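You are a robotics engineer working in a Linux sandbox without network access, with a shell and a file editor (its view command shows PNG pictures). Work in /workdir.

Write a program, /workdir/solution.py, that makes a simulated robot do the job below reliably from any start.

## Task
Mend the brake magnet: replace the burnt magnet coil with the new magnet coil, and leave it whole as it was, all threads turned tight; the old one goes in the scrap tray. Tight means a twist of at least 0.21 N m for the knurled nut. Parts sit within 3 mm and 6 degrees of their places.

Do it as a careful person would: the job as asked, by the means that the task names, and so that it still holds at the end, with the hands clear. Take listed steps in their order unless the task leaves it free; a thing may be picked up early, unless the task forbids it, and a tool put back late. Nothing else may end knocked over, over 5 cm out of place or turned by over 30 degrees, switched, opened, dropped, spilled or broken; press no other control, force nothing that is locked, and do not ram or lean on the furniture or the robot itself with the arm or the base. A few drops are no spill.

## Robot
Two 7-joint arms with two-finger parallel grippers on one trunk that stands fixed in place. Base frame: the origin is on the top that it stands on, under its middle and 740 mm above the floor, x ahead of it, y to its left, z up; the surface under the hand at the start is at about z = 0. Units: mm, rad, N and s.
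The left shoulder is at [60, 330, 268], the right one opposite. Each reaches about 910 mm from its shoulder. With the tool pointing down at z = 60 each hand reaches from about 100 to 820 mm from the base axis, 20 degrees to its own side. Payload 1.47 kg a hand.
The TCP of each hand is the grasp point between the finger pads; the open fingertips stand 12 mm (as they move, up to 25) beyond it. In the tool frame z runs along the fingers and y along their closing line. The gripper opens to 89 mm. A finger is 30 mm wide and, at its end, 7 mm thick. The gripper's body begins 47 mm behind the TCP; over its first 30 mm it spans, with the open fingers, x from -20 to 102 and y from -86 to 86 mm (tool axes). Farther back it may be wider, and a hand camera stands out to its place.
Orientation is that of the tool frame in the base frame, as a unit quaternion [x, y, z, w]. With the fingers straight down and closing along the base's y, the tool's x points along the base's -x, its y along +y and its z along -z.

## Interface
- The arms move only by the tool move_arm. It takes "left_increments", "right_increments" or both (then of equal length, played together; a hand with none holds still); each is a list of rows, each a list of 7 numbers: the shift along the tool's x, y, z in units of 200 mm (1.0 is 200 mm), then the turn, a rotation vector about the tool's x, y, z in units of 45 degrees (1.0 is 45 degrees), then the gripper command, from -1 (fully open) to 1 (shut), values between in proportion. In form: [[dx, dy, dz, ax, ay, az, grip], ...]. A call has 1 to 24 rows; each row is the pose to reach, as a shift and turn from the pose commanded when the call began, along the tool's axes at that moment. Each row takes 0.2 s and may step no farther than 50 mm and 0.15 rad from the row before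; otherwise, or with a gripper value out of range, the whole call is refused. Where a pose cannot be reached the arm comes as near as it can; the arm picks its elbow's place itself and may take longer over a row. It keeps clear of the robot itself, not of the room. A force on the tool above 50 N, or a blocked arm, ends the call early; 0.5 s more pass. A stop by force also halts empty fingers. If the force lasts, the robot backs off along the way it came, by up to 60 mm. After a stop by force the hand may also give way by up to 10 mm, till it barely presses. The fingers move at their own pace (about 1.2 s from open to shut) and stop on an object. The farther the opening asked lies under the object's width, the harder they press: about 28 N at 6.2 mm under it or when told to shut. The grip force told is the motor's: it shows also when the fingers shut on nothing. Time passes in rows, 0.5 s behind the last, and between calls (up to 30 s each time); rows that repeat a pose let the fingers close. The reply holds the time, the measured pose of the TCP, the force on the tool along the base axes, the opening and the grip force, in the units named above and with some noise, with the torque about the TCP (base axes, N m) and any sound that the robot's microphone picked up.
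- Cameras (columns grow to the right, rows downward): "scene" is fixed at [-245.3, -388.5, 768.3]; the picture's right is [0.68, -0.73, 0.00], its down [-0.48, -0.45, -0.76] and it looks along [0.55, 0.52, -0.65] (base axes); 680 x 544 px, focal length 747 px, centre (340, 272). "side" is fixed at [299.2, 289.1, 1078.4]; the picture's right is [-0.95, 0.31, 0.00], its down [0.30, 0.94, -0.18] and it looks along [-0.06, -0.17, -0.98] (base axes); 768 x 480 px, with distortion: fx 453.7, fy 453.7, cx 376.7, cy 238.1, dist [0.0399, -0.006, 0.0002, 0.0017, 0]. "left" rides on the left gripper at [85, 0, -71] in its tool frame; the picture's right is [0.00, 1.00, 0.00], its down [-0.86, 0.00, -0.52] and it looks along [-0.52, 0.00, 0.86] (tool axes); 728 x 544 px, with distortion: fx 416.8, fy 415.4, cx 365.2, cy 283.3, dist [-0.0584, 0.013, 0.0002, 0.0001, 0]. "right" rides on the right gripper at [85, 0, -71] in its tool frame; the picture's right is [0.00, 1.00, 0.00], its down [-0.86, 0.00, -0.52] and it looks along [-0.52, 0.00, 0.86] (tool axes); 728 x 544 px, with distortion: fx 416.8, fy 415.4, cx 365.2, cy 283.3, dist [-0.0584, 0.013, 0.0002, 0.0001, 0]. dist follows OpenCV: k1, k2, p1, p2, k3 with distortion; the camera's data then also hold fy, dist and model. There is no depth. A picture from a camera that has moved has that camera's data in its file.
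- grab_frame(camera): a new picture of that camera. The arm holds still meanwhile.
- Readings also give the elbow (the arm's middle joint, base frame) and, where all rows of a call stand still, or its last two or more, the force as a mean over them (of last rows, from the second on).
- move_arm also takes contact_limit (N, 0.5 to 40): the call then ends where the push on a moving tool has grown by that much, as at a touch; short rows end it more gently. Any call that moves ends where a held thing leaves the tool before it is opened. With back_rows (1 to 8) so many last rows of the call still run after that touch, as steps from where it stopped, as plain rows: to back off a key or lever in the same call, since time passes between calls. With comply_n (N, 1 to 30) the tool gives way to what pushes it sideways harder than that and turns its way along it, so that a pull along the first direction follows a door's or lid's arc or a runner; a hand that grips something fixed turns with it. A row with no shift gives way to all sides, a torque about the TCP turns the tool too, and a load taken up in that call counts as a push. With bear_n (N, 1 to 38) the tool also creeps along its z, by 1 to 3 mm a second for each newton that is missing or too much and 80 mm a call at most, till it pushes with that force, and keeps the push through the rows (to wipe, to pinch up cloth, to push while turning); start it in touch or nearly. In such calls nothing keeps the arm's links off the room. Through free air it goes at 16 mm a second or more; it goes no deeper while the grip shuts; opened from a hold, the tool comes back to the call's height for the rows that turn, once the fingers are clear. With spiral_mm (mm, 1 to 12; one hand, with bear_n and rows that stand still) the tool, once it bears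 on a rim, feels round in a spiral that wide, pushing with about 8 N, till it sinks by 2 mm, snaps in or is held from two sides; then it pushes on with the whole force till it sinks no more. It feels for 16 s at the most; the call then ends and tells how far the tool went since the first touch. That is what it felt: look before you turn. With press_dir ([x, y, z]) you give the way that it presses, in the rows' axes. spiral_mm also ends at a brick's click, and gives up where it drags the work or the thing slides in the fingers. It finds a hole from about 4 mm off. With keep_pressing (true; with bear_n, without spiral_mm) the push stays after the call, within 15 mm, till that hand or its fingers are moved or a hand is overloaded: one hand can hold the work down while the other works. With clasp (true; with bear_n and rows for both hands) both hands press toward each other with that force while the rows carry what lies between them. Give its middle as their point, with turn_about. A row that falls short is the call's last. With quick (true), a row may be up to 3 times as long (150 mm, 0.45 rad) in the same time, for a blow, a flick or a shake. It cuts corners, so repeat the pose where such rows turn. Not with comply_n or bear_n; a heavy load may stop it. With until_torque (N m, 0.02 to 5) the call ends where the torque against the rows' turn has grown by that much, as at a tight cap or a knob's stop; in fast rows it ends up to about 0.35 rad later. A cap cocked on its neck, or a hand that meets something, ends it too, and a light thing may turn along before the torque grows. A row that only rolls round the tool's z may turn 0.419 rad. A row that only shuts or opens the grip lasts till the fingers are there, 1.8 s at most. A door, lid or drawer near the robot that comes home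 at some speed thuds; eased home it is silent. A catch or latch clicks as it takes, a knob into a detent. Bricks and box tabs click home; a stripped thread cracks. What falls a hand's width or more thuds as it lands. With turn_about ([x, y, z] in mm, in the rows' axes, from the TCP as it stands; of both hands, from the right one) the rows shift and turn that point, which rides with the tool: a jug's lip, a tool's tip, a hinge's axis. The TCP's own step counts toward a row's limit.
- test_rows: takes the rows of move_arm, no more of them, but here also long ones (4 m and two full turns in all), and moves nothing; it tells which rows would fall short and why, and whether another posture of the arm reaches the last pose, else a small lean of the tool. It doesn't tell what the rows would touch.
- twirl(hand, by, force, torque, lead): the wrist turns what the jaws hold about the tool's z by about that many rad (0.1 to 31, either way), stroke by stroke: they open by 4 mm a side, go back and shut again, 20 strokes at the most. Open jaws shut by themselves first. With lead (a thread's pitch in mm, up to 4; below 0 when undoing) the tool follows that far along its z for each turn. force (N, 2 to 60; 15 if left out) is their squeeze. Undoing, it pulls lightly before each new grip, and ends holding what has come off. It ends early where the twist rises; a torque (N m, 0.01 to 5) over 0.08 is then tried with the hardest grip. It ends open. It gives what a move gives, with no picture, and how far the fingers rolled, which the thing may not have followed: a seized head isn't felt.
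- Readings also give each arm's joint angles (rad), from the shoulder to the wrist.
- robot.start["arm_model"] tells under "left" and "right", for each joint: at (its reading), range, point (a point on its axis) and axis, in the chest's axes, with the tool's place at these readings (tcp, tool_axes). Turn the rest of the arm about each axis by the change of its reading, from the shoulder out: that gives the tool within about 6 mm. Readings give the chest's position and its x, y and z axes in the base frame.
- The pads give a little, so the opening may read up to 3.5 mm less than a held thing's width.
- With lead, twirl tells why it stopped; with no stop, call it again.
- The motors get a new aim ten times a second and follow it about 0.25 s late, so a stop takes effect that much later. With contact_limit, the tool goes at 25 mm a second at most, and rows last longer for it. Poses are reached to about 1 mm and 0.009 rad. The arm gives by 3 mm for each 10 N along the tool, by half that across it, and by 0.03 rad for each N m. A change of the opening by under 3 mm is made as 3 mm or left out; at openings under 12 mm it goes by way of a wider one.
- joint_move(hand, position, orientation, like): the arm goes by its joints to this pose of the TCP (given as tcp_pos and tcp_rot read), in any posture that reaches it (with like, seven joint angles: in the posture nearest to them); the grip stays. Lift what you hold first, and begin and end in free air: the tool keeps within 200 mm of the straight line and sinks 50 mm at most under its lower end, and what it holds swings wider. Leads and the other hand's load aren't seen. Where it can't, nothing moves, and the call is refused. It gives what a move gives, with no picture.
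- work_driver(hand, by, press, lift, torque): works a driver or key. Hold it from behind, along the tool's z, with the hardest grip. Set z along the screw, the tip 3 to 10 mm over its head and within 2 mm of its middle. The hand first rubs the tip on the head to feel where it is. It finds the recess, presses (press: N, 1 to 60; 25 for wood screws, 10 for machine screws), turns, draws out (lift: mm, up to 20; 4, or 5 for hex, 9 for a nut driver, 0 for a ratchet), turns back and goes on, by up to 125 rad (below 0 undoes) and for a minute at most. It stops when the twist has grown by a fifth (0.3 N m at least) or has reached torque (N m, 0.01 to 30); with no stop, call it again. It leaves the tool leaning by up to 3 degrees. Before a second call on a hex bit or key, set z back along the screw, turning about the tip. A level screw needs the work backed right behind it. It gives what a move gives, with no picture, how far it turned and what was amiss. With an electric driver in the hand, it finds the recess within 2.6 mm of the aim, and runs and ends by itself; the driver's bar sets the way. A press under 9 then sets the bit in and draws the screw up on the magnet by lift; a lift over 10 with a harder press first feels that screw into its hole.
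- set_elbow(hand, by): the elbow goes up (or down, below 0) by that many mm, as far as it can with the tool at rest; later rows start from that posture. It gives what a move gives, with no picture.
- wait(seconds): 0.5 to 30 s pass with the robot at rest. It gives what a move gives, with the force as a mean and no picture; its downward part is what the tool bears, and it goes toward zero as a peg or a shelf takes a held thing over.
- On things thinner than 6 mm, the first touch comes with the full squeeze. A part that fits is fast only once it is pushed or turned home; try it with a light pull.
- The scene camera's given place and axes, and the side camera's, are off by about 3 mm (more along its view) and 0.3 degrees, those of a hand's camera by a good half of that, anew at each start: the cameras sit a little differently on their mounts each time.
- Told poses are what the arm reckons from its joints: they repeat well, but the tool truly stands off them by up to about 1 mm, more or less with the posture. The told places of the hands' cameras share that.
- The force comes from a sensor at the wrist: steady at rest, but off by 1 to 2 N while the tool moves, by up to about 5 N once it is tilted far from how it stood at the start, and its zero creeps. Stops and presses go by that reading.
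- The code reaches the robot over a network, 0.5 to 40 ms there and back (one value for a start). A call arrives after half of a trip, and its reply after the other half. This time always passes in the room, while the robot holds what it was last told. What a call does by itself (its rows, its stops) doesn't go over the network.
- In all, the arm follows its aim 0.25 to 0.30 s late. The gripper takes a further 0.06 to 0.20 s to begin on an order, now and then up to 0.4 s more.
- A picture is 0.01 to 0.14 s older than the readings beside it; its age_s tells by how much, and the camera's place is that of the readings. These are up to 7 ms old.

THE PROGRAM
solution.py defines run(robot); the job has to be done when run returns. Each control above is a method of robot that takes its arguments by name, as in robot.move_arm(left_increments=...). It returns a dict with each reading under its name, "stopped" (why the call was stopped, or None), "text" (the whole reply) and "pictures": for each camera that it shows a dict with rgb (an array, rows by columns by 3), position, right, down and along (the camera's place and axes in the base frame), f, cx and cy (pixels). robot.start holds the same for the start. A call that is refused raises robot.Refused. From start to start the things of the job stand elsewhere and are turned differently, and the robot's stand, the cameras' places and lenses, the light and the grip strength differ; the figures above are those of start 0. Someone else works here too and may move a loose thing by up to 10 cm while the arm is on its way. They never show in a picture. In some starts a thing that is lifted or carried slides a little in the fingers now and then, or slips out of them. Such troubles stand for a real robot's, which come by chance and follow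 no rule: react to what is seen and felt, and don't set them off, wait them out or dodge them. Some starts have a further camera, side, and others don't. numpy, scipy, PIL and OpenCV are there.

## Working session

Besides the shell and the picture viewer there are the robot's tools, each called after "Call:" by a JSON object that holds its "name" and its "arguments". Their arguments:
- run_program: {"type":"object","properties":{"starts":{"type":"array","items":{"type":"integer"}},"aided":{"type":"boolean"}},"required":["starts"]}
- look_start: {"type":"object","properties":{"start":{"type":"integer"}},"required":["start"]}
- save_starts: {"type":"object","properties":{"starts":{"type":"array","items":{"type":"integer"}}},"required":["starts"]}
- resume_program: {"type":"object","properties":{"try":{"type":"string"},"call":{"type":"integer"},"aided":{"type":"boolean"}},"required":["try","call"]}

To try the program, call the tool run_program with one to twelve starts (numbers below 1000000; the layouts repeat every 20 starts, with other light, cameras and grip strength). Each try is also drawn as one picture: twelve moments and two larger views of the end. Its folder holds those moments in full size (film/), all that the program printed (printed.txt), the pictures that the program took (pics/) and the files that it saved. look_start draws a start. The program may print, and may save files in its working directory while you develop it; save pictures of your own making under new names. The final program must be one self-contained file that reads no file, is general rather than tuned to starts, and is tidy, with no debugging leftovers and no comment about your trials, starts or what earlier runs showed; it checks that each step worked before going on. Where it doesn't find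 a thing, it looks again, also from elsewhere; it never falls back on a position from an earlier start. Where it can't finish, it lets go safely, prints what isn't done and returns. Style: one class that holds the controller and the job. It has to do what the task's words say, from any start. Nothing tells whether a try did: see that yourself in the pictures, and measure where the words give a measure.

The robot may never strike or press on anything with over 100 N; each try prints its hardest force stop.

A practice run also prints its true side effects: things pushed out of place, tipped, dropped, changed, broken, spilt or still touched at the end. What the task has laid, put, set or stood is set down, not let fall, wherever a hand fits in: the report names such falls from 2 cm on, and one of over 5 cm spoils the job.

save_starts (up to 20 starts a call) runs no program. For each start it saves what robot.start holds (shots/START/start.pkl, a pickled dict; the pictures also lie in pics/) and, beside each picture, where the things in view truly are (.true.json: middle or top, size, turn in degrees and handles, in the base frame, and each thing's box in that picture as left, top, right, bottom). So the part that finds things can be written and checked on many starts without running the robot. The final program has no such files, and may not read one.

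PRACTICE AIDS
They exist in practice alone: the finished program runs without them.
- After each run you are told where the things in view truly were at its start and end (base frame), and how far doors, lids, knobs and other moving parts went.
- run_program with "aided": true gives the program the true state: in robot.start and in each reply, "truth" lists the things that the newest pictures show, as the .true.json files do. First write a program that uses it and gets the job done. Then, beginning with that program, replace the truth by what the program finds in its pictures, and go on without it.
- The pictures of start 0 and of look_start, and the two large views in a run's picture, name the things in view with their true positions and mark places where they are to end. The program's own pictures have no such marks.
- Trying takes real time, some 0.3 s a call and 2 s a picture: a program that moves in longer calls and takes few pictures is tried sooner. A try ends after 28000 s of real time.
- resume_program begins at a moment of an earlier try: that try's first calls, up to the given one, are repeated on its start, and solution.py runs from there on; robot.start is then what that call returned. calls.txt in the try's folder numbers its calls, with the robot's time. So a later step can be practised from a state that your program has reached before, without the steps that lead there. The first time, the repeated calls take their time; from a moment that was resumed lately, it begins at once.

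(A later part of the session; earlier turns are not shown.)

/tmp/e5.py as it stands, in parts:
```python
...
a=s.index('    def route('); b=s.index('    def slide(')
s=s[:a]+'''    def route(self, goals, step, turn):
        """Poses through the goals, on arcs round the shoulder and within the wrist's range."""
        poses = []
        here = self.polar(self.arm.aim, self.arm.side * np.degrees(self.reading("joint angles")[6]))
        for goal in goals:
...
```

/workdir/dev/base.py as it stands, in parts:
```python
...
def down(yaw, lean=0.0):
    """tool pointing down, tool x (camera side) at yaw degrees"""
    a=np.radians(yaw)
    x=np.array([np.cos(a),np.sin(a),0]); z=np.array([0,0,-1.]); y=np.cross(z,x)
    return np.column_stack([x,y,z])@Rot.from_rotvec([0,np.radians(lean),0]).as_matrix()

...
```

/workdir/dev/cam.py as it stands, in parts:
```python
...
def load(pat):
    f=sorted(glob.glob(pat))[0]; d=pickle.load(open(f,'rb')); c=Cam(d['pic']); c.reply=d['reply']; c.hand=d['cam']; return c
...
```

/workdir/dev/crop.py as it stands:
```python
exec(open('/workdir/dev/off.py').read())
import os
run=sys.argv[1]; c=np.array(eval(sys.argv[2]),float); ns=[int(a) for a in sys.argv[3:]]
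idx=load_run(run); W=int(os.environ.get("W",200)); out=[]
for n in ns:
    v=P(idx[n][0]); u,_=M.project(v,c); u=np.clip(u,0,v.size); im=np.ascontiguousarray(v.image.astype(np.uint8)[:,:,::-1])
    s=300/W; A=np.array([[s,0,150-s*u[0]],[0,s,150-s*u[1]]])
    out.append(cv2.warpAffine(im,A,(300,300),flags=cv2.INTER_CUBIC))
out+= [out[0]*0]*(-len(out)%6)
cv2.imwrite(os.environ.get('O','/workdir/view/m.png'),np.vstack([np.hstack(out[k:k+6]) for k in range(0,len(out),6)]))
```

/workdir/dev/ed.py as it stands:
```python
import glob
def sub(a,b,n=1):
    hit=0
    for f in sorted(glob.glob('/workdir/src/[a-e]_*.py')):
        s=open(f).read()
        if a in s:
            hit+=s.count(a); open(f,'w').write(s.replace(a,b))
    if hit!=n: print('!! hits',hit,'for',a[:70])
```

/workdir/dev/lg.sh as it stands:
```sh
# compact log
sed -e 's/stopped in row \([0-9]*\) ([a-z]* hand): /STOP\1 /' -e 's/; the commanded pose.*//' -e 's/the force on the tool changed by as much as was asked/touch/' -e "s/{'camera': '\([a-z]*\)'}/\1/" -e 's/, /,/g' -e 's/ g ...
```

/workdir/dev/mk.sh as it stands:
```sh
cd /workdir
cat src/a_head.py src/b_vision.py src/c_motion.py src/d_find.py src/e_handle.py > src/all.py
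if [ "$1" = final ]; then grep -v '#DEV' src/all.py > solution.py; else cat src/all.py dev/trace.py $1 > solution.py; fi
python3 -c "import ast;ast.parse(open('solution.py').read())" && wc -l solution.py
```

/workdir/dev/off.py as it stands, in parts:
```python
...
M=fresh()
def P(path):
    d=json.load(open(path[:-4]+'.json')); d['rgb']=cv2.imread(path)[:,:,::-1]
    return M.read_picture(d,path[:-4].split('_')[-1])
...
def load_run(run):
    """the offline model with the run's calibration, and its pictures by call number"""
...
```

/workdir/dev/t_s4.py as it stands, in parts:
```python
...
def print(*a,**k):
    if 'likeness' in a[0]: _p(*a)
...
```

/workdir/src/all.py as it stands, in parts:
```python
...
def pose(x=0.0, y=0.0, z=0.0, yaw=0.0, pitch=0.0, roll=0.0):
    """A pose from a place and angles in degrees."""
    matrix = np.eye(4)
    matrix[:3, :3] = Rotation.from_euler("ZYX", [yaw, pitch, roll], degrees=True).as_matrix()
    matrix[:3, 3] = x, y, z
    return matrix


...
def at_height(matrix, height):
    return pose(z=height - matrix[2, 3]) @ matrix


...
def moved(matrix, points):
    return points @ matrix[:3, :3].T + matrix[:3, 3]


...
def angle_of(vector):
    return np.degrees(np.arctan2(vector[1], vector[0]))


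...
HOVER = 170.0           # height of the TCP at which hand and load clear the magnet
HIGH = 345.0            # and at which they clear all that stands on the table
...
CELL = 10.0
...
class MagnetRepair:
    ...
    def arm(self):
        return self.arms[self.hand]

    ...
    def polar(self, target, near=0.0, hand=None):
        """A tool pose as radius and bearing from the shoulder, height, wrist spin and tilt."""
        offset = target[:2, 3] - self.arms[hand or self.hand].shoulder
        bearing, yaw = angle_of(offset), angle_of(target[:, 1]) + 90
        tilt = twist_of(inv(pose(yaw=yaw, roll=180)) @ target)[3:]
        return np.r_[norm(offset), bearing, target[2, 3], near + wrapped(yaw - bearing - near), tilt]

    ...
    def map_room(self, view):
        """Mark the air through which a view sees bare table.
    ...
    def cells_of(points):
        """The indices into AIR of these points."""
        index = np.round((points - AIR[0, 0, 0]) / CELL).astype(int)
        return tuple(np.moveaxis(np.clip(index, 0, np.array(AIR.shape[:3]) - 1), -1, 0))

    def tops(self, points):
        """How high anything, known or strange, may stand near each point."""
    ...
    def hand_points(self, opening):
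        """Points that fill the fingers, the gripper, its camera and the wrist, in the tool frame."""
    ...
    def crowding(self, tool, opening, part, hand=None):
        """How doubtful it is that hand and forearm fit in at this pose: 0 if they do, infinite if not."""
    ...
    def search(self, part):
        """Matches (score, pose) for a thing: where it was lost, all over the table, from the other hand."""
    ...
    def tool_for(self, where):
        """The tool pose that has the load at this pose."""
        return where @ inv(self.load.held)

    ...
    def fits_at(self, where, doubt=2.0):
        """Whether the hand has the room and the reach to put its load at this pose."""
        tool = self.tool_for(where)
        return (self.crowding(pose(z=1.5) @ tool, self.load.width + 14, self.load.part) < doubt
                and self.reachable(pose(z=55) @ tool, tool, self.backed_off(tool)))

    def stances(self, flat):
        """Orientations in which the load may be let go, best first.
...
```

View /workdir/runs/040_start41/film.png

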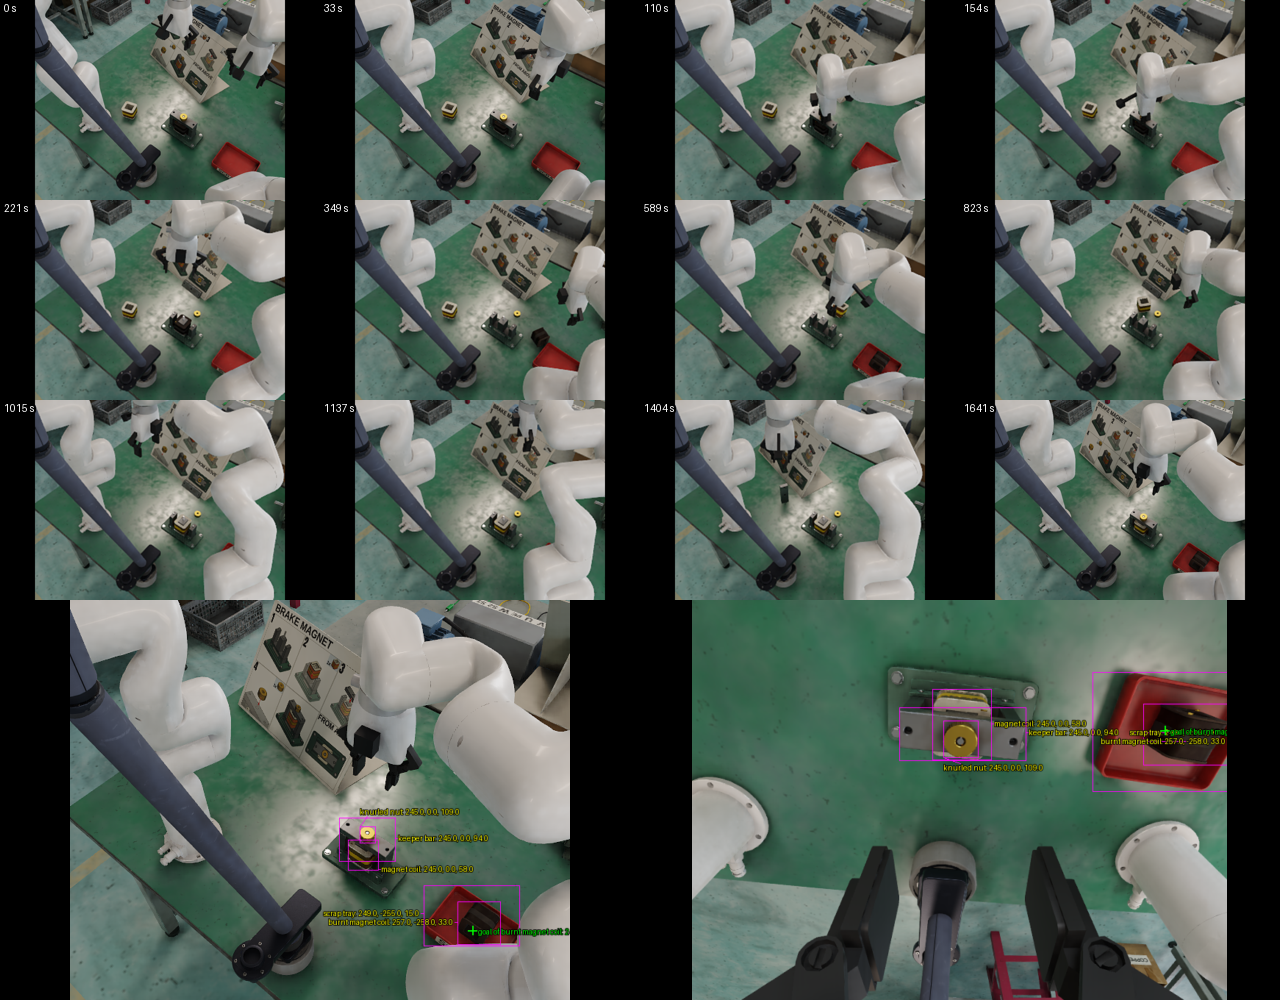

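```bash
cd /workdir; W=330 python3 dev/crop.py 040_start41 '(461,95,8)' 528 587 617 557 561 575; grep -n "TRUE {'name': 'keeper" runs/040_start41/trace.txt | awk -F'TRUE' '{print $2}' | uniq | head -20
```

```text
 {'name': 'keeper bar', 'centre': [463.0, 100.0, 18.0], 'yaw': -100.0, 'tilt': 58, 'foot_top_z': [0.0, 37.0]}
 {'name': 'keeper bar', 'centre': [285.0, 237.0, 8.0], 'yaw': -128.0, 'tilt': 180, 'foot_top_z': [0.0, 16.0]}
 {'name': 'keeper bar', 'centre': [222.0, 250.0, 8.0], 'yaw': 152.0, 'tilt': 180, 'foot_top_z': [0.0, 16.0]}
 {'name': 'keeper bar', 'centre': [272.0, 234.0, 56.0], 'yaw': 60.0, 'tilt': 90, 'foot_top_z': [0.0, 112.0]}
 {'name': 'keeper bar', 'centre': [282.0, 236.0, 8.0], 'yaw': 120.0, 'tilt': 0, 'foot_top_z': [0.0, 16.0]}
```

View /workdir/view/m.png

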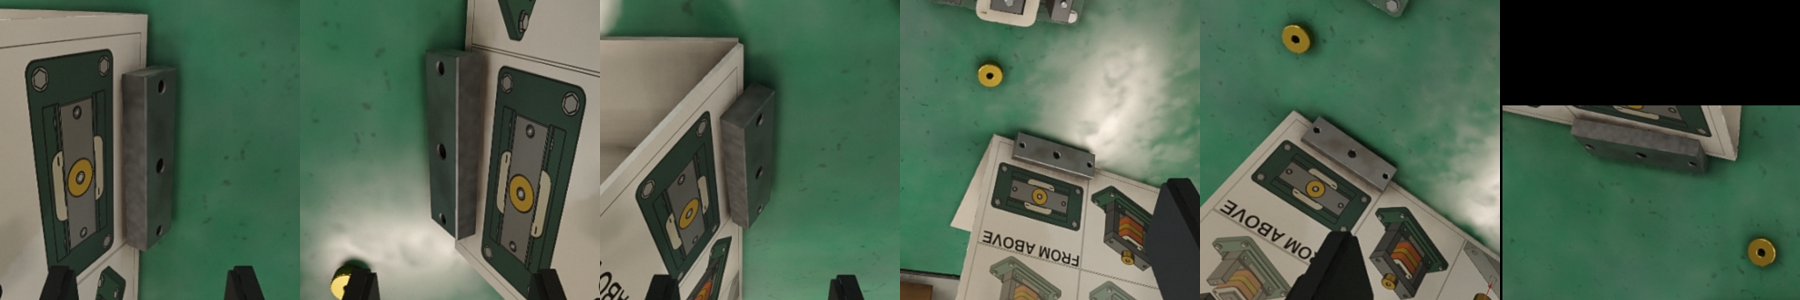

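```bash
cd /workdir; for s in 41 46 49 52 54; do echo == $s; grep '   carry' runs/040_start$s/trace.txt | cut -c10-; done
```

```text
== 41
knurled nut [244.7   -0.92 170.54] [360.  -0. 246.]
keeper bar [244.7   -0.92 170.  ] [330.   189.84 278.  ]
burnt coil [244.7   -0.92 170.  ] [ 233.52 -271.78  215.  ]
burnt coil [ 311.93 -138.9   170.  ] [ 232.79 -271.17  215.  ]
burnt coil [ 232.62 -271.18  214.78] [ 265.11 -257.56  170.  ]
new coil [255.47 191.58 170.  ] [244.7   -1.45 175.  ]
new coil [371.49  -1.14 170.  ] [411.21 -90.   230.38]
new coil [408.69 -91.08 170.  ] [ 405.25 -108.24  271.66]
new coil [ 406.95 -106.42  170.  ] [ 410.   -124.99  299.48]
new coil [ 409.43 -121.69  170.  ] [244.7   -0.43 175.  ]
new coil [354.91  68.44 170.  ] [357.87 116.32 332.9 ]
new coil [359.86 120.29 170.  ] [244.7   -0.85 334.2 ]
keeper bar [468.93  79.04 170.  ] [330.56 167.07 320.5 ]
keeper bar [276.86 225.28 170.  ] [292.   209.22 170.  ]
keeper bar [232.99 243.44 170.  ] [257.73 208.74 170.  ]
keeper bar [275.05 237.43 170.  ] [287.92 226.28 170.  ]
keeper bar [282.49 234.85 170.  ] [244.7   -1.02 175.  ]
knurled nut [362.03  -2.57 170.  ] [244.31  -0.58 175.  ]
== 46
knurled nut [245.26  99.38 170.54] [360.   40.  319.5]
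keeper bar [245.26  99.38 170.  ] [359.61 210.22 320.39]
burnt coil [245.26  99.38 170.  ] [ 239.84 -172.21  215.  ]
burnt coil [365.14  29.64 170.  ] [ 253.08 -174.04  283.31]
burnt coil [ 253.13 -174.23  214.9 ] [ 243.69 -151.76  170.  ]
new coil [252.25 262.35 170.  ] [280.39 240.   170.  ]
new coil [281.51 240.22 170.  ] [245.26  99.44 175.  ]
new coil [280.17 248.36 170.  ] [404.63 -69.31 345.  ]
new coil [403.95 -70.88 170.  ] [400.2  -87.22 170.  ]
new coil [397.84 -89.65 170.  ] [245.26  99.34 246.  ]
new coil [305.51 148.1  170.  ] [404.94 -68.76 345.  ]
new coil [400.41 -72.76 170.  ] [402.   -83.86 281.96]
new coil [401.21 -70.17 170.  ] [402.56 -82.89 282.79]
new coil [412.49 -70.77 170.  ] [400.91 -87.85 283.65]
new coil [394.12 -91.68 170.  ] [245.26  99.29 175.  ]
keeper bar [393.28  83.95 170.  ] [400.    86.11 345.  ]
keeper bar [400.45 113.56 170.  ] [390.   143.23 276.58]
keeper bar [389.95 155.8  170.  ] [245.26 100.18 175.  ]
knurled nut [367.85   0.21 170.  ] [245.58  99.16 175.  ]
== 49
knurled nut [244.37  99.72 170.54] [360.  10. 246.]
keeper bar [244.37  99.72 170.  ] [340.06 219.9  246.  ]
keeper bar [340.53 175.95 170.  ] [386.34 -99.45 338.62]
burnt coil [244.37  99.72 170.  ] [ 238.7 -173.   215. ]
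burnt coil [337.15 -72.12 170.  ] [ 236.94 -172.17  215.  ]
burnt coil [ 236.9  -172.    215.03] [ 253.71 -163.35  170.  ]
new coil [391.12 118.33 170.  ] [342.67 205.77 331.68]
new coil [350.04 209.75 170.  ] [244.37  99.85 175.  ]
new coil [372.3   48.77 170.  ] [390.   105.49 259.97]
new coil [388.8  117.41 170.  ] [390.   105.01 286.07]
new coil [388.43 125.39 170.  ] [390.   113.79 255.17]
new coil [388.8  127.25 170.  ] [244.37  98.98 175.  ]
new coil [357.06 214.46 170.  ] [370.   184.76 248.3 ]
new coil [370.37 201.44 170.  ] [244.37  99.21 175.  ]
keeper bar [ 419.05 -203.25  170.  ] [244.37  99.73 320.8 ]
knurled nut [359.53   9.07 170.  ] [244.94  99.33 175.  ]
== 52
knurled nut [195.03 149.47 170.54] [310. 150. 170.]
keeper bar [195.03 149.47 170.  ] [370.    30.08 170.  ]
burnt coil [195.03 149.47 170.  ] [ 193.66 -122.61  215.  ]
burnt coil [157.59   0.52 170.  ] [ 204.86 -123.1   215.  ]
new coil [266.38 337.75 170.  ] [300.   236.08 247.6 ]
new coil [299.35 241.73 170.  ] [195.03 149.39 175.  ]
new coil [270.93 307.48 170.  ] [360.06  59.98 327.76]
new coil [231.18 266.07 170.  ] [300.   235.39 170.  ]
new coil [299.89 240.38 170.  ] [195.03 149.71 175.  ]
keeper bar [269.99  77.73 170.  ] [360.   -17.15 189.41]
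keeper bar [359.11  20.98 170.  ] [195.03 149.02 175.  ]
knurled nut [310.27 150.85 170.  ] [195.29 149.34 175.  ]
== 54
knurled nut [244.3  -49.87 170.52] [360. -50. 170.]
keeper bar [244.3  -49.87 170.  ] [210.  149.8 170. ]
keeper bar [174.33 121.56 170.  ] [204.18 148.11 170.  ]
burnt coil [244.3  -49.87 170.  ] [ 230.67 -317.2   215.  ]
burnt coil [ 296.   -140.58  170.  ] [ 242.32 -276.37  215.  ]
burnt coil [ 242.31 -276.23  215.22] [ 255.72 -299.12  170.  ]
new coil [346.76  68.91 170.  ] [244.3  -49.68 175.  ]
new coil [373.15  25.77 170.  ] [319.61 149.67 170.  ]
new coil [315.03 149.9  170.  ] [244.3  -49.63 175.  ]
new coil [318.8  178.86 170.  ] [327.44 167.12 170.  ]
new coil [310.28 180.86 170.  ] [244.3  -49.27 175.  ]
keeper bar [202.14 146.66 170.  ] [244.3 -50.3 175. ]
knurled nut [359.4  -48.94 170.  ] [243.97 -49.55 175.  ]
```

```bash
cd /workdir; cat > dev/t_carry.py <<'EOF'
exec(open('/workdir/dev/off.py').read())
for run in sys.argv[1:]:
    idx=load_run(run); M.hand='right'; L=open(f'/workdir/runs/{run}/trace.txt').read().split('\n'); done=0
    def tool(l):
        m=re.search(r'p=\[(.*?)\] yaw=(\S+) t=(\S+)',l); return pose(*map(float,m[1].split(',')),float(m[2]),roll=180),float(m[3])
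    for i,l in enumerate(L):
        if not l.startswith('   carry'): continue
        prev=[x for x in L[:i] if ' p=[' in x][-1]; nx=[]
        for x in L[i+1:]:
            if ' p=[' in x and 'travel' in x: nx.append(x)
            elif ' test ' not in x: break
        if not nx: continue
        (a,ta),(b,tb)=tool(prev),tool(nx[-1]); n=int(prev.split()[0][1:])
        if ta>3 or tb>3: continue
        for k in sorted(idx):
            if done<k<=n: M.map_room(P(idx[k][0]))
        done=n
        room=CELL*ndimage.distance_transform_edt(~M.strange)
        M.arm.aim=a; body=M.hand_points(0); M.reply=dict(M.reply); 
        r=M.polar(a); M.reply['right_joint angles']=[0]*6+[-np.radians(r[3])]
        route=M.route([b],25.,.25)
        c=lambda T: room[M.cells_of(moved(T,body))].min()
        print(run,l[9:],'yaw',int(angle_of(a[:,0])),int(angle_of(b[:,0])),'ends',int(c(a)),int(min(c(at_height(b,z)) for z in np.arange(b[2,3],175,10)) if b[2,3]<175 else c(b)),'path',[int(min(c(at_height(t,z)) for t in route)) for z in (170,200,230,260,290,320)],flush=True)
EOF
python3 dev/t_carry.py 040_start41 040_start46 > /tmp/a.txt & python3 dev/t_carry.py 040_start49 040_start52 > /tmp/b.txt; wait; cat /tmp/a.txt /tmp/b.txt
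```

```text
040_start41 knurled nut [244.7   -0.92 170.54] [360.  -0. 246.] yaw 139 119 ends 98 10 path [22, 10, 10, 14, 14, 14]
040_start41 new coil [359.86 120.29 170.  ] [244.7   -0.85 334.2 ] yaw 60 89 ends 0 122 path [10, 10, 10, 14, 14, 14]
040_start41 keeper bar [282.49 234.85 170.  ] [244.7   -1.02 175.  ] yaw 120 -89 ends 167 178 path [160, 160, 161, 162, 162, 162]
040_start41 knurled nut [362.03  -2.57 170.  ] [244.31  -0.58 175.  ] yaw 59 139 ends 120 194 path [144, 141, 141, 141, 141, 141]
040_start46 knurled nut [245.26  99.38 170.54] [360.   40.  319.5] yaw 145 120 ends 80 0 path [0, 0, 0, 0, 10, 10]
040_start46 burnt coil [ 253.13 -174.23  214.9 ] [ 243.69 -151.76  170.  ] yaw 97 89 ends 80 0 path [58, 80, 80, 81, 81, 81]
040_start46 new coil [252.25 262.35 170.  ] [280.39 240.   170.  ] yaw 14 0 ends 80 50 path [50, 50, 50, 50, 50, 50]
040_start46 new coil [394.12 -91.68 170.  ] [245.26  99.29 175.  ] yaw -32 -90 ends 22 131 path [31, 30, 30, 31, 31, 31]
040_start46 keeper bar [389.95 155.8  170.  ] [245.26 100.18 175.  ] yaw 88 89 ends 30 160 path [50, 53, 53, 54, 54, 54]
040_start46 knurled nut [367.85   0.21 170.  ] [245.58  99.16 175.  ] yaw 60 145 ends 41 177 path [70, 72, 72, 73, 73, 73]
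040_start49 knurled nut [244.37  99.72 170.54] [360.  10. 246.] yaw 145 120 ends 120 22 path [22, 10, 10, 14, 14, 14]
040_start49 new coil [370.37 201.44 170.  ] [244.37  99.21 175.  ] yaw -179 -89 ends 36 171 path [36, 36, 37, 37, 37, 37]
040_start49 keeper bar [ 419.05 -203.25  170.  ] [244.37  99.73 320.8 ] yaw 123 -89 ends 0 171 path [0, 0, 10, 10, 10, 10]
040_start49 knurled nut [359.53   9.07 170.  ] [244.94  99.33 175.  ] yaw 59 145 ends 53 180 path [90, 90, 90, 90, 90, 90]
040_start52 knurled nut [195.03 149.47 170.54] [310. 150. 170.] yaw 153 119 ends 156 50 path [50, 41, 41, 42, 42, 42]
040_start52 burnt coil [157.59   0.52 170.  ] [ 204.86 -123.1   215.  ] yaw 115 100 ends 61 107 path [50, 80, 108, 109, 109, 109]
040_start52 new coil [299.89 240.38 170.  ] [195.03 149.71 175.  ] yaw 89 90 ends 30 161 path [54, 53, 53, 54, 54, 54]
040_start52 keeper bar [359.11  20.98 170.  ] [195.03 149.02 175.  ] yaw 89 89 ends 50 161 path [58, 50, 50, 50, 50, 50]
040_start52 knurled nut [310.27 150.85 170.  ] [195.29 149.34 175.  ] yaw 60 153 ends 41 170 path [67, 60, 60, 61, 61, 61]
```

```bash
cd /workdir; cat > /tmp/e4.py <<'EOF'
import sys; sys.path.insert(0,'/workdir/dev')
from ed import sub
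sub('''    def over_all(self, goals):
        """Waypoints that lead up, through the goals over all that stands on the way, and down."""
        body = self.hand_points(self.arm.opening)
''','''    def level_over(self, tools):
        """The height at which hand and load clear all that stands under these poses."""
        body = self.hand_points(self.arm.opening)
''',1)
sub('''        points = np.vstack([moved(at_height(tool, 0.0), body) for tool in self.route(goals, 25.0, 0.25)])
        level = np.clip(np.max(self.tops(points) + 13 - points[:, 2]), HOVER, HIGH)
''','''        points = np.vstack([moved(at_height(tool, 0.0), body) for tool in tools])
        return np.clip(np.max(self.tops(points) + 13 - points[:, 2]), HOVER, HIGH)

    def over_all(self, goals):
        """Waypoints that lead up, through the goals over all that stands on the way, and down."""
        level = self.level_over(self.route(goals, 25.0, 0.25))
''',1)
sub('''            option.cost += abs(self.polar(tool, hand=option.hand)[3]) / 180
''','''            option.cost += abs(self.polar(tool, hand=option.hand)[3]) / 180 + self.level_over([tool]) / HOVER
''',1)
sub('''    def fits_at(self, where, doubt=2.0):
        """Whether the hand has the room and the reach to put its load at this pose."""
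        tool = self.tool_for(where)
        return (self.crowding(pose(z=1.5) @ tool, self.load.width + 14, self.load.part) < doubt
''','''    def fits_at(self, where, doubt=2.0, ceiling=HIGH):
        """Whether the hand has the room and the reach to put its load at this pose, carrying it no higher."""
        tool = self.tool_for(where)
        return (self.crowding(pose(z=1.5) @ tool, self.load.width + 14, self.load.part) < doubt
                and self.level_over(self.route([tool], 25.0, 0.25)) <= ceiling
''',1)
sub('''        """Set the load down on a free piece of the table.

''','''        """Set the load down on a free piece of the table, if possible one to which it can be carried low.

''',1)
sub('''        for stance, doubt, (x, y) in product(list(self.stances(True)), (0.5, 4.0), places):''',
'''        limits = (0.5, HOVER + 25), (0.5, HIGH), (4.0, HIGH)
        for stance, limit, (x, y) in product(list(self.stances(True)), limits, places):''',1)
sub("self.fits_at(where, doubt)), None)","self.fits_at(where, *limit)), None)",1)
EOF
python3 /tmp/e4.py; sh dev/mk.sh
```

```text
1565 solution.py
```

Call:
{"name": "run_program", "arguments": {"starts": [61,66,69,51,50,42,59,48,44], "aided": true}}

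```text
start 61: the program ran to its end; ended at 488 s after 284 calls; force stops 0; side effects: none; picture: runs/041_start61/film.png
truly, at the start (base frame, mm): magnet coil middle [178.0, 240.0, 24.0], turned -163.0 degrees; keeper bar middle [245.0, 0.0, 94.0], turned -90.0 degrees; knurled nut middle [245.0, 0.0, 109.0], turned -90.0 degrees; burnt magnet coil middle [245.0, 0.0, 58.0], turned -90.0 degrees; scrap tray top [250.0, -250.0, 4.0], turned -90.0 degrees; leaflet middle [573.0, 201.0, 133.0], turned -106.0 degrees; scrap tray middle [250.0, -250.0, 15.0], turned -90.0 degrees; brake motor middle [599.0, -370.0, 82.0], turned -82.0 degrees
truly, at the end (base frame, mm): magnet coil middle [245.0, 1.0, 58.0], turned -90.0 degrees; keeper bar middle [245.0, 0.0, 94.0], turned -90.0 degrees; knurled nut middle [245.0, 0.0, 109.0], turned -158.0 degrees; burnt magnet coil middle [258.0, -250.0, 28.0], turned -90.0 degrees; scrap tray top [250.0, -250.0, 4.0], turned -90.0 degrees; scrap tray middle [250.0, -250.0, 15.0], turned -90.0 degrees; leaflet middle [573.0, 201.0, 133.0], turned -106.0 degrees
the nut took a twist of 0.38 N m

start 66: the program ran to its end; ended at 535 s after 304 calls; force stops 0; side effects: none; picture: runs/041_start66/film.png
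truly, at the start (base frame, mm): magnet coil middle [189.0, 278.0, 24.0], turned -72.0 degrees; keeper bar middle [245.0, 100.0, 94.0], turned -90.0 degrees; knurled nut middle [245.0, 100.0, 109.0], turned -90.0 degrees; burnt magnet coil middle [245.0, 100.0, 58.0], turned -90.0 degrees; scrap tray top [250.0, -150.0, 4.0], turned -90.0 degrees; leaflet middle [548.0, 178.0, 133.0], turned -94.0 degrees; brake motor middle [598.0, -270.0, 82.0], turned -82.0 degrees; scrap tray middle [250.0, -150.0, 15.0], turned -90.0 degrees
truly, at the end (base frame, mm): magnet coil middle [244.0, 99.0, 58.0], turned -90.0 degrees; keeper bar middle [245.0, 100.0, 94.0], turned -90.0 degrees; knurled nut middle [245.0, 100.0, 109.0], turned 46.0 degrees; burnt magnet coil middle [244.0, -149.0, 28.0], turned -90.0 degrees; scrap tray top [250.0, -150.0, 4.0], turned -90.0 degrees; leaflet middle [548.0, 178.0, 133.0], turned -94.0 degrees; scrap tray middle [250.0, -150.0, 15.0], turned -90.0 degrees
the nut took a twist of 0.28 N m

start 69: the program ran to its end; ended at 743 s after 397 calls; force stops 0; side effects: none; picture: runs/041_start69/film.png
truly, at the start (base frame, mm): magnet coil middle [391.0, 114.0, 24.0], turned 79.0 degrees; keeper bar middle [245.0, 100.0, 94.0], turned -90.0 degrees; knurled nut middle [245.0, 100.0, 109.0], turned -90.0 degrees; burnt magnet coil middle [245.0, 100.0, 58.0], turned -90.0 degrees; scrap tray top [250.0, -150.0, 4.0], turned -90.0 degrees; leaflet middle [609.0, 169.0, 133.0], turned -77.0 degrees; scrap tray middle [250.0, -150.0, 15.0], turned -90.0 degrees; brake motor middle [598.0, -270.0, 82.0], turned -82.0 degrees; end shield middle [325.0, -380.0, 12.0], turned 4.0 degrees
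truly, at the end (base frame, mm): magnet coil middle [245.0, 100.0, 58.0], turned 90.0 degrees; keeper bar middle [245.0, 100.0, 94.0], turned -90.0 degrees; knurled nut middle [245.0, 100.0, 109.0], turned -174.0 degrees; burnt magnet coil middle [258.0, -149.0, 28.0], turned -90.0 degrees; scrap tray top [250.0, -150.0, 4.0], turned -90.0 degrees; scrap tray middle [250.0, -150.0, 15.0], turned -90.0 degrees; leaflet middle [609.0, 169.0, 133.0], turned -77.0 degrees
trying again: the keeper bar slipped out of the fingers
trying again: the keeper bar was missed
trying again: the keeper bar was missed
the nut took a twist of 0.38 N m

start 51: the program ran to its end; ended at 584 s after 393 calls; force stops 0; side effects: none; picture: runs/041_start51/film.png
truly, at the start (base frame, mm): magnet coil middle [137.0, 220.0, 24.0], turned -67.0 degrees; keeper bar middle [145.0, 50.0, 94.0], turned -90.0 degrees; knurled nut middle [145.0, 50.0, 109.0], turned -90.0 degrees; burnt magnet coil middle [145.0, 50.0, 58.0], turned -90.0 degrees; scrap tray top [150.0, -200.0, 4.0], turned -90.0 degrees; brake motor middle [499.0, -320.0, 82.0], turned -82.0 degrees; leaflet middle [399.0, 69.0, 133.0], turned -111.0 degrees; hook-up chart middle [796.0, -190.0, 183.0], turned 90.0 degrees
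truly, at the end (base frame, mm): magnet coil middle [145.0, 49.0, 58.0], turned 90.0 degrees; keeper bar middle [145.0, 50.0, 94.0], turned -90.0 degrees; knurled nut middle [145.0, 50.0, 109.0], turned 49.0 degrees; burnt magnet coil middle [159.0, -164.0, 28.0], turned -90.0 degrees; scrap tray top [150.0, -200.0, 4.0], turned -90.0 degrees; leaflet middle [399.0, 69.0, 133.0], turned -111.0 degrees; scrap tray middle [150.0, -200.0, 15.0], turned -90.0 degrees
trying again: the new coil was missed
the nut took a twist of 0.30 N m

start 50: the program ran to its end; ended at 485 s after 258 calls; force stops 0; side effects: none; picture: runs/041_start50/film.png
truly, at the start (base frame, mm): magnet coil middle [273.0, 302.0, 24.0], turned 6.0 degrees; keeper bar middle [245.0, 0.0, 94.0], turned -90.0 degrees; knurled nut middle [245.0, 0.0, 109.0], turned -90.0 degrees; burnt magnet coil middle [245.0, 0.0, 58.0], turned -90.0 degrees; scrap tray top [250.0, -250.0, 4.0], turned -90.0 degrees; leaflet middle [497.0, 5.0, 133.0], turned -88.0 degrees; scrap tray middle [250.0, -250.0, 15.0], turned -90.0 degrees
truly, at the end (base frame, mm): magnet coil middle [244.0, 0.0, 58.0], turned 90.0 degrees; keeper bar middle [245.0, 0.0, 94.0], turned -90.0 degrees; knurled nut middle [245.0, 0.0, 109.0], turned 133.0 degrees; burnt magnet coil middle [257.0, -250.0, 28.0], turned -90.0 degrees; scrap tray top [250.0, -250.0, 4.0], turned -90.0 degrees; leaflet middle [497.0, 5.0, 133.0], turned -88.0 degrees; scrap tray middle [250.0, -250.0, 15.0], turned -90.0 degrees
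the nut took a twist of 0.28 N m

start 42: the program ran to its end; ended at 475 s after 271 calls; force stops 0; side effects: none; picture: runs/041_start42/film.png
truly, at the start (base frame, mm): magnet coil middle [184.0, 199.0, 24.0], turned 171.0 degrees; keeper bar middle [195.0, 50.0, 94.0], turned -90.0 degrees; knurled nut middle [195.0, 50.0, 109.0], turned -90.0 degrees; burnt magnet coil middle [195.0, 50.0, 58.0], turned -90.0 degrees; scrap tray top [200.0, -200.0, 4.0], turned -90.0 degrees; leaflet middle [452.0, 187.0, 133.0], turned -89.0 degrees; scrap tray middle [200.0, -200.0, 15.0], turned -90.0 degrees; brake motor middle [548.0, -320.0, 82.0], turned -82.0 degrees
truly, at the end (base frame, mm): magnet coil middle [195.0, 50.0, 58.0], turned 90.0 degrees; keeper bar middle [195.0, 49.0, 94.0], turned -90.0 degrees; knurled nut middle [195.0, 50.0, 109.0], turned -84.0 degrees; burnt magnet coil middle [208.0, -181.0, 28.0], turned -90.0 degrees; scrap tray top [200.0, -200.0, 4.0], turned -90.0 degrees; leaflet middle [452.0, 187.0, 133.0], turned -89.0 degrees; scrap tray middle [200.0, -200.0, 15.0], turned -90.0 degrees
trying again: the knurled nut slipped out of the fingers
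the nut took a twist of 0.30 N m

start 59: the program ran to its end; ended at 550 s after 316 calls; force stops 0; side effects: none; picture: runs/041_start59/film.png
truly, at the start (base frame, mm): magnet coil middle [154.0, 216.0, 24.0], turned -178.0 degrees; keeper bar middle [195.0, 50.0, 94.0], turned -90.0 degrees; knurled nut middle [195.0, 50.0, 109.0], turned -90.0 degrees; burnt magnet coil middle [195.0, 50.0, 58.0], turned -90.0 degrees; scrap tray top [200.0, -200.0, 4.0], turned -90.0 degrees; leaflet middle [453.0, 236.0, 133.0], turned -72.0 degrees; brake motor middle [549.0, -320.0, 82.0], turned -82.0 degrees; scrap tray middle [200.0, -200.0, 15.0], turned -90.0 degrees
truly, at the end (base frame, mm): magnet coil middle [195.0, 50.0, 58.0], turned -90.0 degrees; keeper bar middle [195.0, 50.0, 94.0], turned -91.0 degrees; knurled nut middle [195.0, 50.0, 109.0], turned 103.0 degrees; burnt magnet coil middle [208.0, -181.0, 28.0], turned -90.0 degrees; scrap tray top [200.0, -200.0, 4.0], turned -90.0 degrees; leaflet middle [453.0, 236.0, 133.0], turned -72.0 degrees; scrap tray middle [200.0, -200.0, 15.0], turned -90.0 degrees
trying again: the keeper bar slipped out of the fingers
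the nut took a twist of 0.38 N m

start 48: the program ran to its end; ended at 448 s after 248 calls; force stops 0; side effects: none; picture: runs/041_start48/film.png
truly, at the start (base frame, mm): magnet coil middle [246.0, 46.0, 24.0], turned -81.0 degrees; keeper bar middle [145.0, 50.0, 94.0], turned -90.0 degrees; knurled nut middle [145.0, 50.0, 109.0], turned -90.0 degrees; burnt magnet coil middle [145.0, 50.0, 58.0], turned -90.0 degrees; scrap tray top [150.0, -200.0, 4.0], turned -90.0 degrees; leaflet middle [464.0, 219.0, 133.0], turned -85.0 degrees; brake motor middle [499.0, -320.0, 82.0], turned -82.0 degrees; end shield middle [225.0, -430.0, 12.0], turned 4.0 degrees; scrap tray middle [150.0, -200.0, 15.0], turned -90.0 degrees
truly, at the end (base frame, mm): magnet coil middle [145.0, 51.0, 58.0], turned -90.0 degrees; keeper bar middle [145.0, 50.0, 94.0], turned -90.0 degrees; knurled nut middle [145.0, 50.0, 109.0], turned 136.0 degrees; burnt magnet coil middle [157.0, -163.0, 28.0], turned -90.0 degrees; scrap tray top [150.0, -200.0, 4.0], turned -90.0 degrees; scrap tray middle [150.0, -200.0, 15.0], turned -90.0 degrees; leaflet middle [464.0, 219.0, 133.0], turned -85.0 degrees
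the nut took a twist of 0.41 N m

start 44: the program ran to its end; ended at 448 s after 243 calls; force stops 0; side effects: none; picture: runs/041_start44/film.png
truly, at the start (base frame, mm): magnet coil middle [126.0, 145.0, 24.0], turned 163.0 degrees; keeper bar middle [245.0, -100.0, 94.0], turned -90.0 degrees; knurled nut middle [245.0, -100.0, 109.0], turned -90.0 degrees; burnt magnet coil middle [245.0, -100.0, 58.0], turned -90.0 degrees; scrap tray top [250.0, -350.0, 4.0], turned -90.0 degrees; leaflet middle [543.0, -67.0, 133.0], turned -83.0 degrees; brake motor middle [599.0, -470.0, 82.0], turned -82.0 degrees; end shield middle [325.0, -580.0, 12.0], turned 4.0 degrees; scrap tray middle [250.0, -350.0, 15.0], turned -90.0 degrees
truly, at the end (base frame, mm): magnet coil middle [245.0, -100.0, 58.0], turned 90.0 degrees; keeper bar middle [245.0, -100.0, 94.0], turned -90.0 degrees; knurled nut middle [245.0, -100.0, 109.0], turned 53.0 degrees; burnt magnet coil middle [272.0, -350.0, 28.0], turned 180.0 degrees; scrap tray top [250.0, -350.0, 4.0], turned -90.0 degrees; leaflet middle [543.0, -67.0, 133.0], turned -83.0 degrees; scrap tray middle [250.0, -350.0, 15.0], turned -90.0 degrees
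the nut took a twist of 0.28 N m
```

```bash
cd /workdir; for s in 61 66 69 51 50 42 59 48 44; do echo "== $s: $(grep '   carry' runs/041_start$s/trace.txt | awk '{gsub(/\]/,""); printf "%s:%d ", $3, $NF}')  $(grep -o 'real .*' runs/041_start$s/trace.txt)"; done; sh dev/lg.sh runs/041_start69 200 | grep -v -e ' test ' -e candidate -e level -e holed -e look_from | uniq | grep -B12 -A75 -m1 'bar slipped'
```

```text
== 61: nut:186 bar:170 coil:215 coil:170 coil:170 coil:175 bar:175 nut:246   real 667.6276814937592
== 66: nut:170 bar:170 coil:215 coil:170 coil:170 coil:175 bar:175 nut:175   real 737.2773976325989
== 69: nut:170 bar:338 coil:215 coil:170 coil:246 bar:246 nut:175   real 1254.5971267223358
== 51: nut:170 bar:170 coil:215 coil:170 coil:170 coil:175 bar:175 nut:175   real 838.6983737945557
== 50: nut:170 bar:170 coil:215 coil:170 coil:175 bar:175 nut:175   real 645.9156923294067
== 42: nut:170 bar:170 coil:215 coil:170 coil:175 bar:186 nut:175   real 637.1166846752167
== 59: nut:170 bar:170 coil:215 coil:170 coil:170 coil:175 bar:175 nut:175   real 763.3978202342987
== 48: nut:170 bar:170 coil:215 coil:170 coil:175 bar:175 nut:175   real 616.2523365020752
== 44: nut:170 bar:170 coil:215 coil:246 coil:175 bar:175 nut:175   real 587.2532095909119
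  .98 190s r jaws<let_go<set_down<park n1 p=[359.2,11.6,29.7] yaw=209.9 t=0 F=[0.0,0.8,0.2] Tz=0.01 w=42.8 q3=-0.1
  .99 192s r slide<let_go<set_down<park n6 p=[359.6,10.7,170.0] yaw=209.9 t=0 F=[-0.4,0.3,0.1] Tz=0.0 w=42.8 q3=-0.0
done: take the nut off
   grip right [ 0.    0.   19.06  3.14  0.    0.  ] 34.0 True 1.128653913727041
  .101 194s r jaws<approach<pick<put_aside n1 p=[359.6,10.7,170.0] yaw=209.9 t=0 F=[-0.2,0.1,0.2] Tz=0.0 w=48.0 q3=-0.0
  .102 198s r travel<approach<pick<put_aside n16 p=[245.6,99.8,170.3] yaw=89.7 t=0 F=[-0.3,0.2,-0.1] Tz=0.0 w=48.0 q3=0.1
  .103 pic right picture<approach<pick<put_aside
  .104 201s r slide<pick<put_aside n10 p=[245.9,99.7,113.1] yaw=89.9 t=0 F=[0.0,0.5,0.1] Tz=0.0 w=48.0 q3=0.1
  .105 pic right picture<see_in_hand<learn_bias<pick
   in hand keeper bar [ 0.35  0.21 -0.36 -0.    0.04 -0.05] 0.57
  .106 203s r jaws<pick<put_aside n1 p=[245.9,99.7,113.2] yaw=89.9 t=0 F=[-2.3,-1.6,1.4] Tz=-0.12 w=34.0 q3=0.1
  .108 205s r slide<lift<pick<put_aside n5 p=[245.8,99.8,171.1] yaw=89.8 t=0 F=[-0.2,-0.2,0.0] Tz=-0.01 w=2.0 q3=0.1 STOP5 the held thing left the tool
trying again: the keeper bar slipped out of the fingers
  .109 206s r jaws<stand_clear n1 p=[245.8,99.9,171.1] yaw=89.8 t=0 F=[0.1,0.2,-0.1] Tz=0.0 w=16.0 q3=0.1
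  .111 207s r slide<stand_clear n2 p=[245.8,99.8,195.9] yaw=89.8 t=0 F=[0.2,-0.4,-0.4] Tz=0.0 w=16.0 q3=0.1
looking for the keeper bar
  .112 209s r jaws<look_round<search<locate n1 p=[245.7,99.7,195.9] yaw=89.8 t=0 F=[-0.4,-0.1,-0.5] Tz=0.0 w=88.8 q3=0.1
   TRUE {'name': 'keeper bar','centre': [250.0,98.0,117.0],'yaw': -98.0,'tilt': 41,'foot_top_z': [92.0,142.0]}
   likeness [0.41 0.35 0.34 0.35]
   likeness [0.55 0.35 0.44 0.35]
   likeness [0.77 0.35 0.55 0.35]
   likeness [0.52 0.35 0.37 0.35]
   likeness [0.51 0.35 0.47 0.35]
   found [254.51  96.4  123.08] [ 0.64 -0.04  0.77] 0.3987773522134386
   grip right [ 0.    0.   27.56  3.14  0.    0.  ] 34.0 False 9.84314227275388
  .136 258s r jaws<approach<pick<put_aside n1 p=[254.3,30.6,230.9] yaw=-83.2 t=0 F=[-0.1,-0.4,-0.7] Tz=0.0 w=48.0 q3=-0.1
  .137 262s r travel<approach<pick<put_aside n20 p=[282.0,76.0,227.3] yaw=39.1 t=28 F=[0.5,-0.2,0.1] Tz=0.03 w=48.0 q3=-0.6
  .138 265s r travel<approach<pick<put_aside n10 p=[294.1,94.1,170.0] yaw=87.9 t=40 F=[0.5,0.0,0.1] Tz=0.03 w=48.0 q3=-0.7
  .139 267s r slide<pick<put_aside n6 p=[271.7,95.5,143.6] yaw=88.0 t=40 F=[0.8,0.1,-0.1] Tz=0.05 w=48.0 q3=-0.6
  .140 268s r jaws<pick<put_aside n1 p=[271.6,95.5,143.7] yaw=88.2 t=40 F=[0.0,-0.4,-0.2] Tz=0.0 w=0.0 q3=-0.6
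  .141 270s r jaws<pick<put_aside n1 p=[272.4,95.0,143.8] yaw=88.2 t=40 F=[0.3,-0.3,-0.1] Tz=0.01 w=48.5 q3=-0.6
  .142 271s r slide<pick<put_aside n2 p=[293.3,94.0,170.0] yaw=88.2 t=40 F=[0.3,0.3,-0.2] Tz=0.05 w=48.5 q3=-0.6
trying again: the keeper bar was missed
  .143 272s r jaws<stand_clear n1 p=[293.3,94.0,170.0] yaw=88.2 t=40 F=[0.1,-0.2,-0.2] Tz=0.02 w=62.5 q3=-0.6
  .145 273s r slide<stand_clear n2 p=[293.9,93.8,195.4] yaw=88.1 t=39 F=[0.3,0.1,0.3] Tz=0.05 w=62.5 q3=-0.7
looking for the keeper bar
  .146 274s r jaws<look_round<search<locate n1 p=[293.6,93.9,195.3] yaw=88.3 t=39 F=[0.4,-0.3,-0.3] Tz=0.01 w=88.8 q3=-0.7
   TRUE {'name': 'keeper bar','centre': [250.0,98.0,117.0],'yaw': -99.0,'tilt': 40,'foot_top_z': [94.0,140.0]}
   likeness [0.59 0.35 0.52 0.35]
   likeness [0.56 0.35 0.41 0.35]
   likeness [0.79 0.35 0.51 0.35]
   likeness [0.76 0.35 0.47 0.35]
   likeness [0.67 0.35 0.58 0.35]
   found [255.04  96.74 121.1 ] [ 0.47 -0.03  0.88] 0.35785442217173236
   grip right [-0.   -0.   23.56  0.    3.14  0.  ] 34.0 False 7.567857575727422
  .174 328s r jaws<approach<pick<put_aside n1 p=[261.3,27.2,230.0] yaw=-84.8 t=0 F=[0.4,-0.4,-0.3] Tz=0.0 w=48.5 q3=-0.5
  .175 329s r travel<approach<pick<put_aside n0 p=[261.3,27.2,230.0] yaw=-84.8 t=0 F=[0.5,-0.2,-0.7] Tz=0.0 w=48.5 q3=-0.5 right hand out of reach,approached as far as the arm can: row 1
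  .176 331s r travel<approach<pick<put_aside n7 p=[281.2,95.0,170.2] yaw=266.1 t=28 F=[0.0,-0.7,-0.5] Tz=-0.02 w=48.5 q3=-0.6
  .177 332s r slide<pick<put_aside n6 p=[265.6,96.1,142.3] yaw=266.0 t=28 F=[0.4,-0.3,-0.2] Tz=0.01 w=48.5 q3=-0.6
  .178 334s r jaws<pick<put_aside n1 p=[271.1,95.5,145.5] yaw=266.0 t=28 F=[6.3,-2.0,4.7] Tz=-0.02 w=0.0 q3=-0.6
  .179 336s r jaws<pick<put_aside n1 p=[272.1,95.7,146.7] yaw=265.9 t=27 F=[1.4,-0.4,2.8] Tz=0.04 w=48.0 q3=-0.6
  .180 337s r slide<pick<put_aside n2 p=[280.6,95.2,170.2] yaw=265.7 t=28 F=[0.2,-0.7,-0.2] Tz=-0.03 w=48.0 q3=-0.6
trying again: the keeper bar was missed
  .181 338s r jaws<stand_clear n1 p=[280.7,95.1,170.1] yaw=265.7 t=28 F=[0.2,-0.5,-0.2] Tz=-0.02 w=62.0 q3=-0.6
  .183 339s r slide<stand_clear n2 p=[281.1,95.6,194.8] yaw=265.7 t=28 F=[0.0,-0.1,-0.1] Tz=0.01 w=62.0 q3=-0.6
looking for the keeper bar
  .184 341s r jaws<look_round<search<locate n1 p=[281.1,95.6,194.7] yaw=265.7 t=28 F=[-0.1,-0.1,-0.2] Tz=0.02 w=88.8 q3=-0.6
   TRUE {'name': 'keeper bar','centre': [272.0,96.0,100.0],'yaw': -94.0,'tilt': 111,'foot_top_z': [80.0,121.0]}
   likeness [0.18 0.35 0.14 0.35]
   likeness [-0.42  0.39 -0.34  0.36]
   likeness [-0.42  0.37 -0.34  0.38]
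   found [272.83  96.29 100.53] [ 0.93 -0.08 -0.36] 0.5444125435532131
   grip right [ 0.   28.    0.    1.57  0.    0.  ] 16.0 False 13.146538028464354
  .213 392s r jaws<approach<pick<put_aside n1 p=[198.3,56.2,229.8] yaw=215.4 t=0 F=[0.8,-0.1,-0.7] Tz=0.01 w=30.5 q3=-0.4
  .214 397s r travel<approach<pick<put_aside n20 p=[300.1,95.7,170.1] yaw=85.0 t=21 F=[0.3,-0.4,0.1] Tz=0.0 w=30.5 q3=-0.6
  .215 399s r slide<pick<put_aside n8 p=[282.9,96.4,127.0] yaw=85.0 t=21 F=[0.3,-0.3,0.0] Tz=0.01 w=30.5 q3=-0.5
  .216 401s r jaws<pick<put_aside n1 p=[282.8,96.3,126.8] yaw=85.2 t=21 F=[0.4,-0.7,0.0] Tz=-0.01 w=16.0 q3=-0.5
  .218 402s r slide<lift<pick<put_aside n4 p=[282.5,96.1,169.9] yaw=85.2 t=21 F=[0.2,-0.4,-5.0] Tz=-0.01 w=16.0 q3=-0.5
  .227 412s r travel<set_down<park<put_aside n0 p=[282.5,96.1,169.6] yaw=85.2 t=21 F=[0.3,0.2,-5.0] Tz=0.03 w=16.0 q3=-0.5 right hand out of reach,approached as far as the arm can: row 1
   carry keeper bar [282.9   96.17 170.  ] [403.66 -99.84 338.07]
  .228 416s r travel<set_down<park<put_aside n16 p=[403.3,-100.5,311.2] yaw=90.1 t=35 F=[0.5,0.1,-4.7] Tz=-0.03 w=16.0 q3=-0.4
  .229 419s r slide<travel<set_down<park n9 p=[403.5,-100.0,283.9] yaw=89.9 t=35 F=[0.2,0.0,-4.4] Tz=-0.02 w=16.0 q3=-0.4
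  .230 421s r slide<travel<set_down<park n9 p=[403.5,-100.3,257.8] yaw=89.7 t=36 F=[0.3,-0.1,-4.0] Tz=0.0 w=16.0 q3=-0.5
  .231 423s r slide<travel<set_down<park n9 p=[403.7,-100.0,231.3] yaw=89.7 t=36 F=[0.6,0.4,-4.5] Tz=-0.05 w=16.0 q3=-0.5
  .232 426s r slide<travel<set_down<park n9 p=[404.0,-99.8,204.2] yaw=89.9 t=35 F=[0.3,0.0,-4.7] Tz=-0.01 w=16.0 q3=-0.5
  .233 428s r slide<travel<set_down<park n9 p=[403.7,-99.9,177.2] yaw=89.9 t=35 F=[0.3,0.5,-4.2] Tz=-0.06 w=16.0 q3=-0.5
  .234 430s r slide<travel<set_down<park n9 p=[402.9,-100.0,150.4] yaw=89.9 t=35 F=[0.2,0.1,-4.3] Tz=-0.02 w=16.0 q3=-0.5
  .235 433s r slide<travel<set_down<park n9 p=[402.8,-100.0,123.9] yaw=89.7 t=36 F=[0.1,0.0,-4.5] Tz=-0.01 w=16.0 q3=-0.5
  .236 434s r travel<set_down<park<put_aside n1 p=[403.9,-99.9,96.6] yaw=89.9 t=35 F=[0.3,0.0,-4.4] Tz=-0.02 w=16.0 q3=-0.5
  .237 434s r travel<set_down<park<put_aside n1 p=[403.5,-99.9,96.6] yaw=89.7 t=36 F=[0.6,-0.2,-4.3] Tz=0.0 w=16.0 q3=-0.5
  .238 437s r slide<lower<set_down<park n9 p=[403.2,-99.7,55.4] yaw=89.7 t=36 F=[0.5,0.1,-4.8] Tz=-0.04 w=16.0 q3=-0.5
  .239 439s r slide<lower<set_down<park n13 p=[404.2,-99.9,41.2] yaw=89.8 t=36 F=[0.2,0.4,-3.1] Tz=-0.03 w=16.0 q3=-0.5 STOP9 touch
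  .240 440s r jaws<let_go<set_down<park n1 p=[404.1,-99.7,41.1] yaw=90.0 t=36 F=[-0.4,0.5,-0.5] Tz=-0.04 w=30.0 q3=-0.5
  .241 442s r slide<let_go<set_down<park n7 p=[315.8,-99.6,163.7] yaw=90.0 t=36 F=[0.1,0.0,-0.7] Tz=-0.03 w=30.0 q3=-0.3
looking for the keeper bar
  .242 444s r jaws<look_round<search<locate n1 p=[315.8,-99.9,163.2] yaw=90.0 t=36 F=[0.0,0.3,-0.2] Tz=-0.05 w=88.8 q3=-0.3
   TRUE {'name': 'keeper bar','centre': [405.0,-98.0,8.0],'yaw': -90.0,'tilt': 0,'foot_top_z': [0.0,16.0]}
   likeness [0.91 0.35 0.58 0.35]
```

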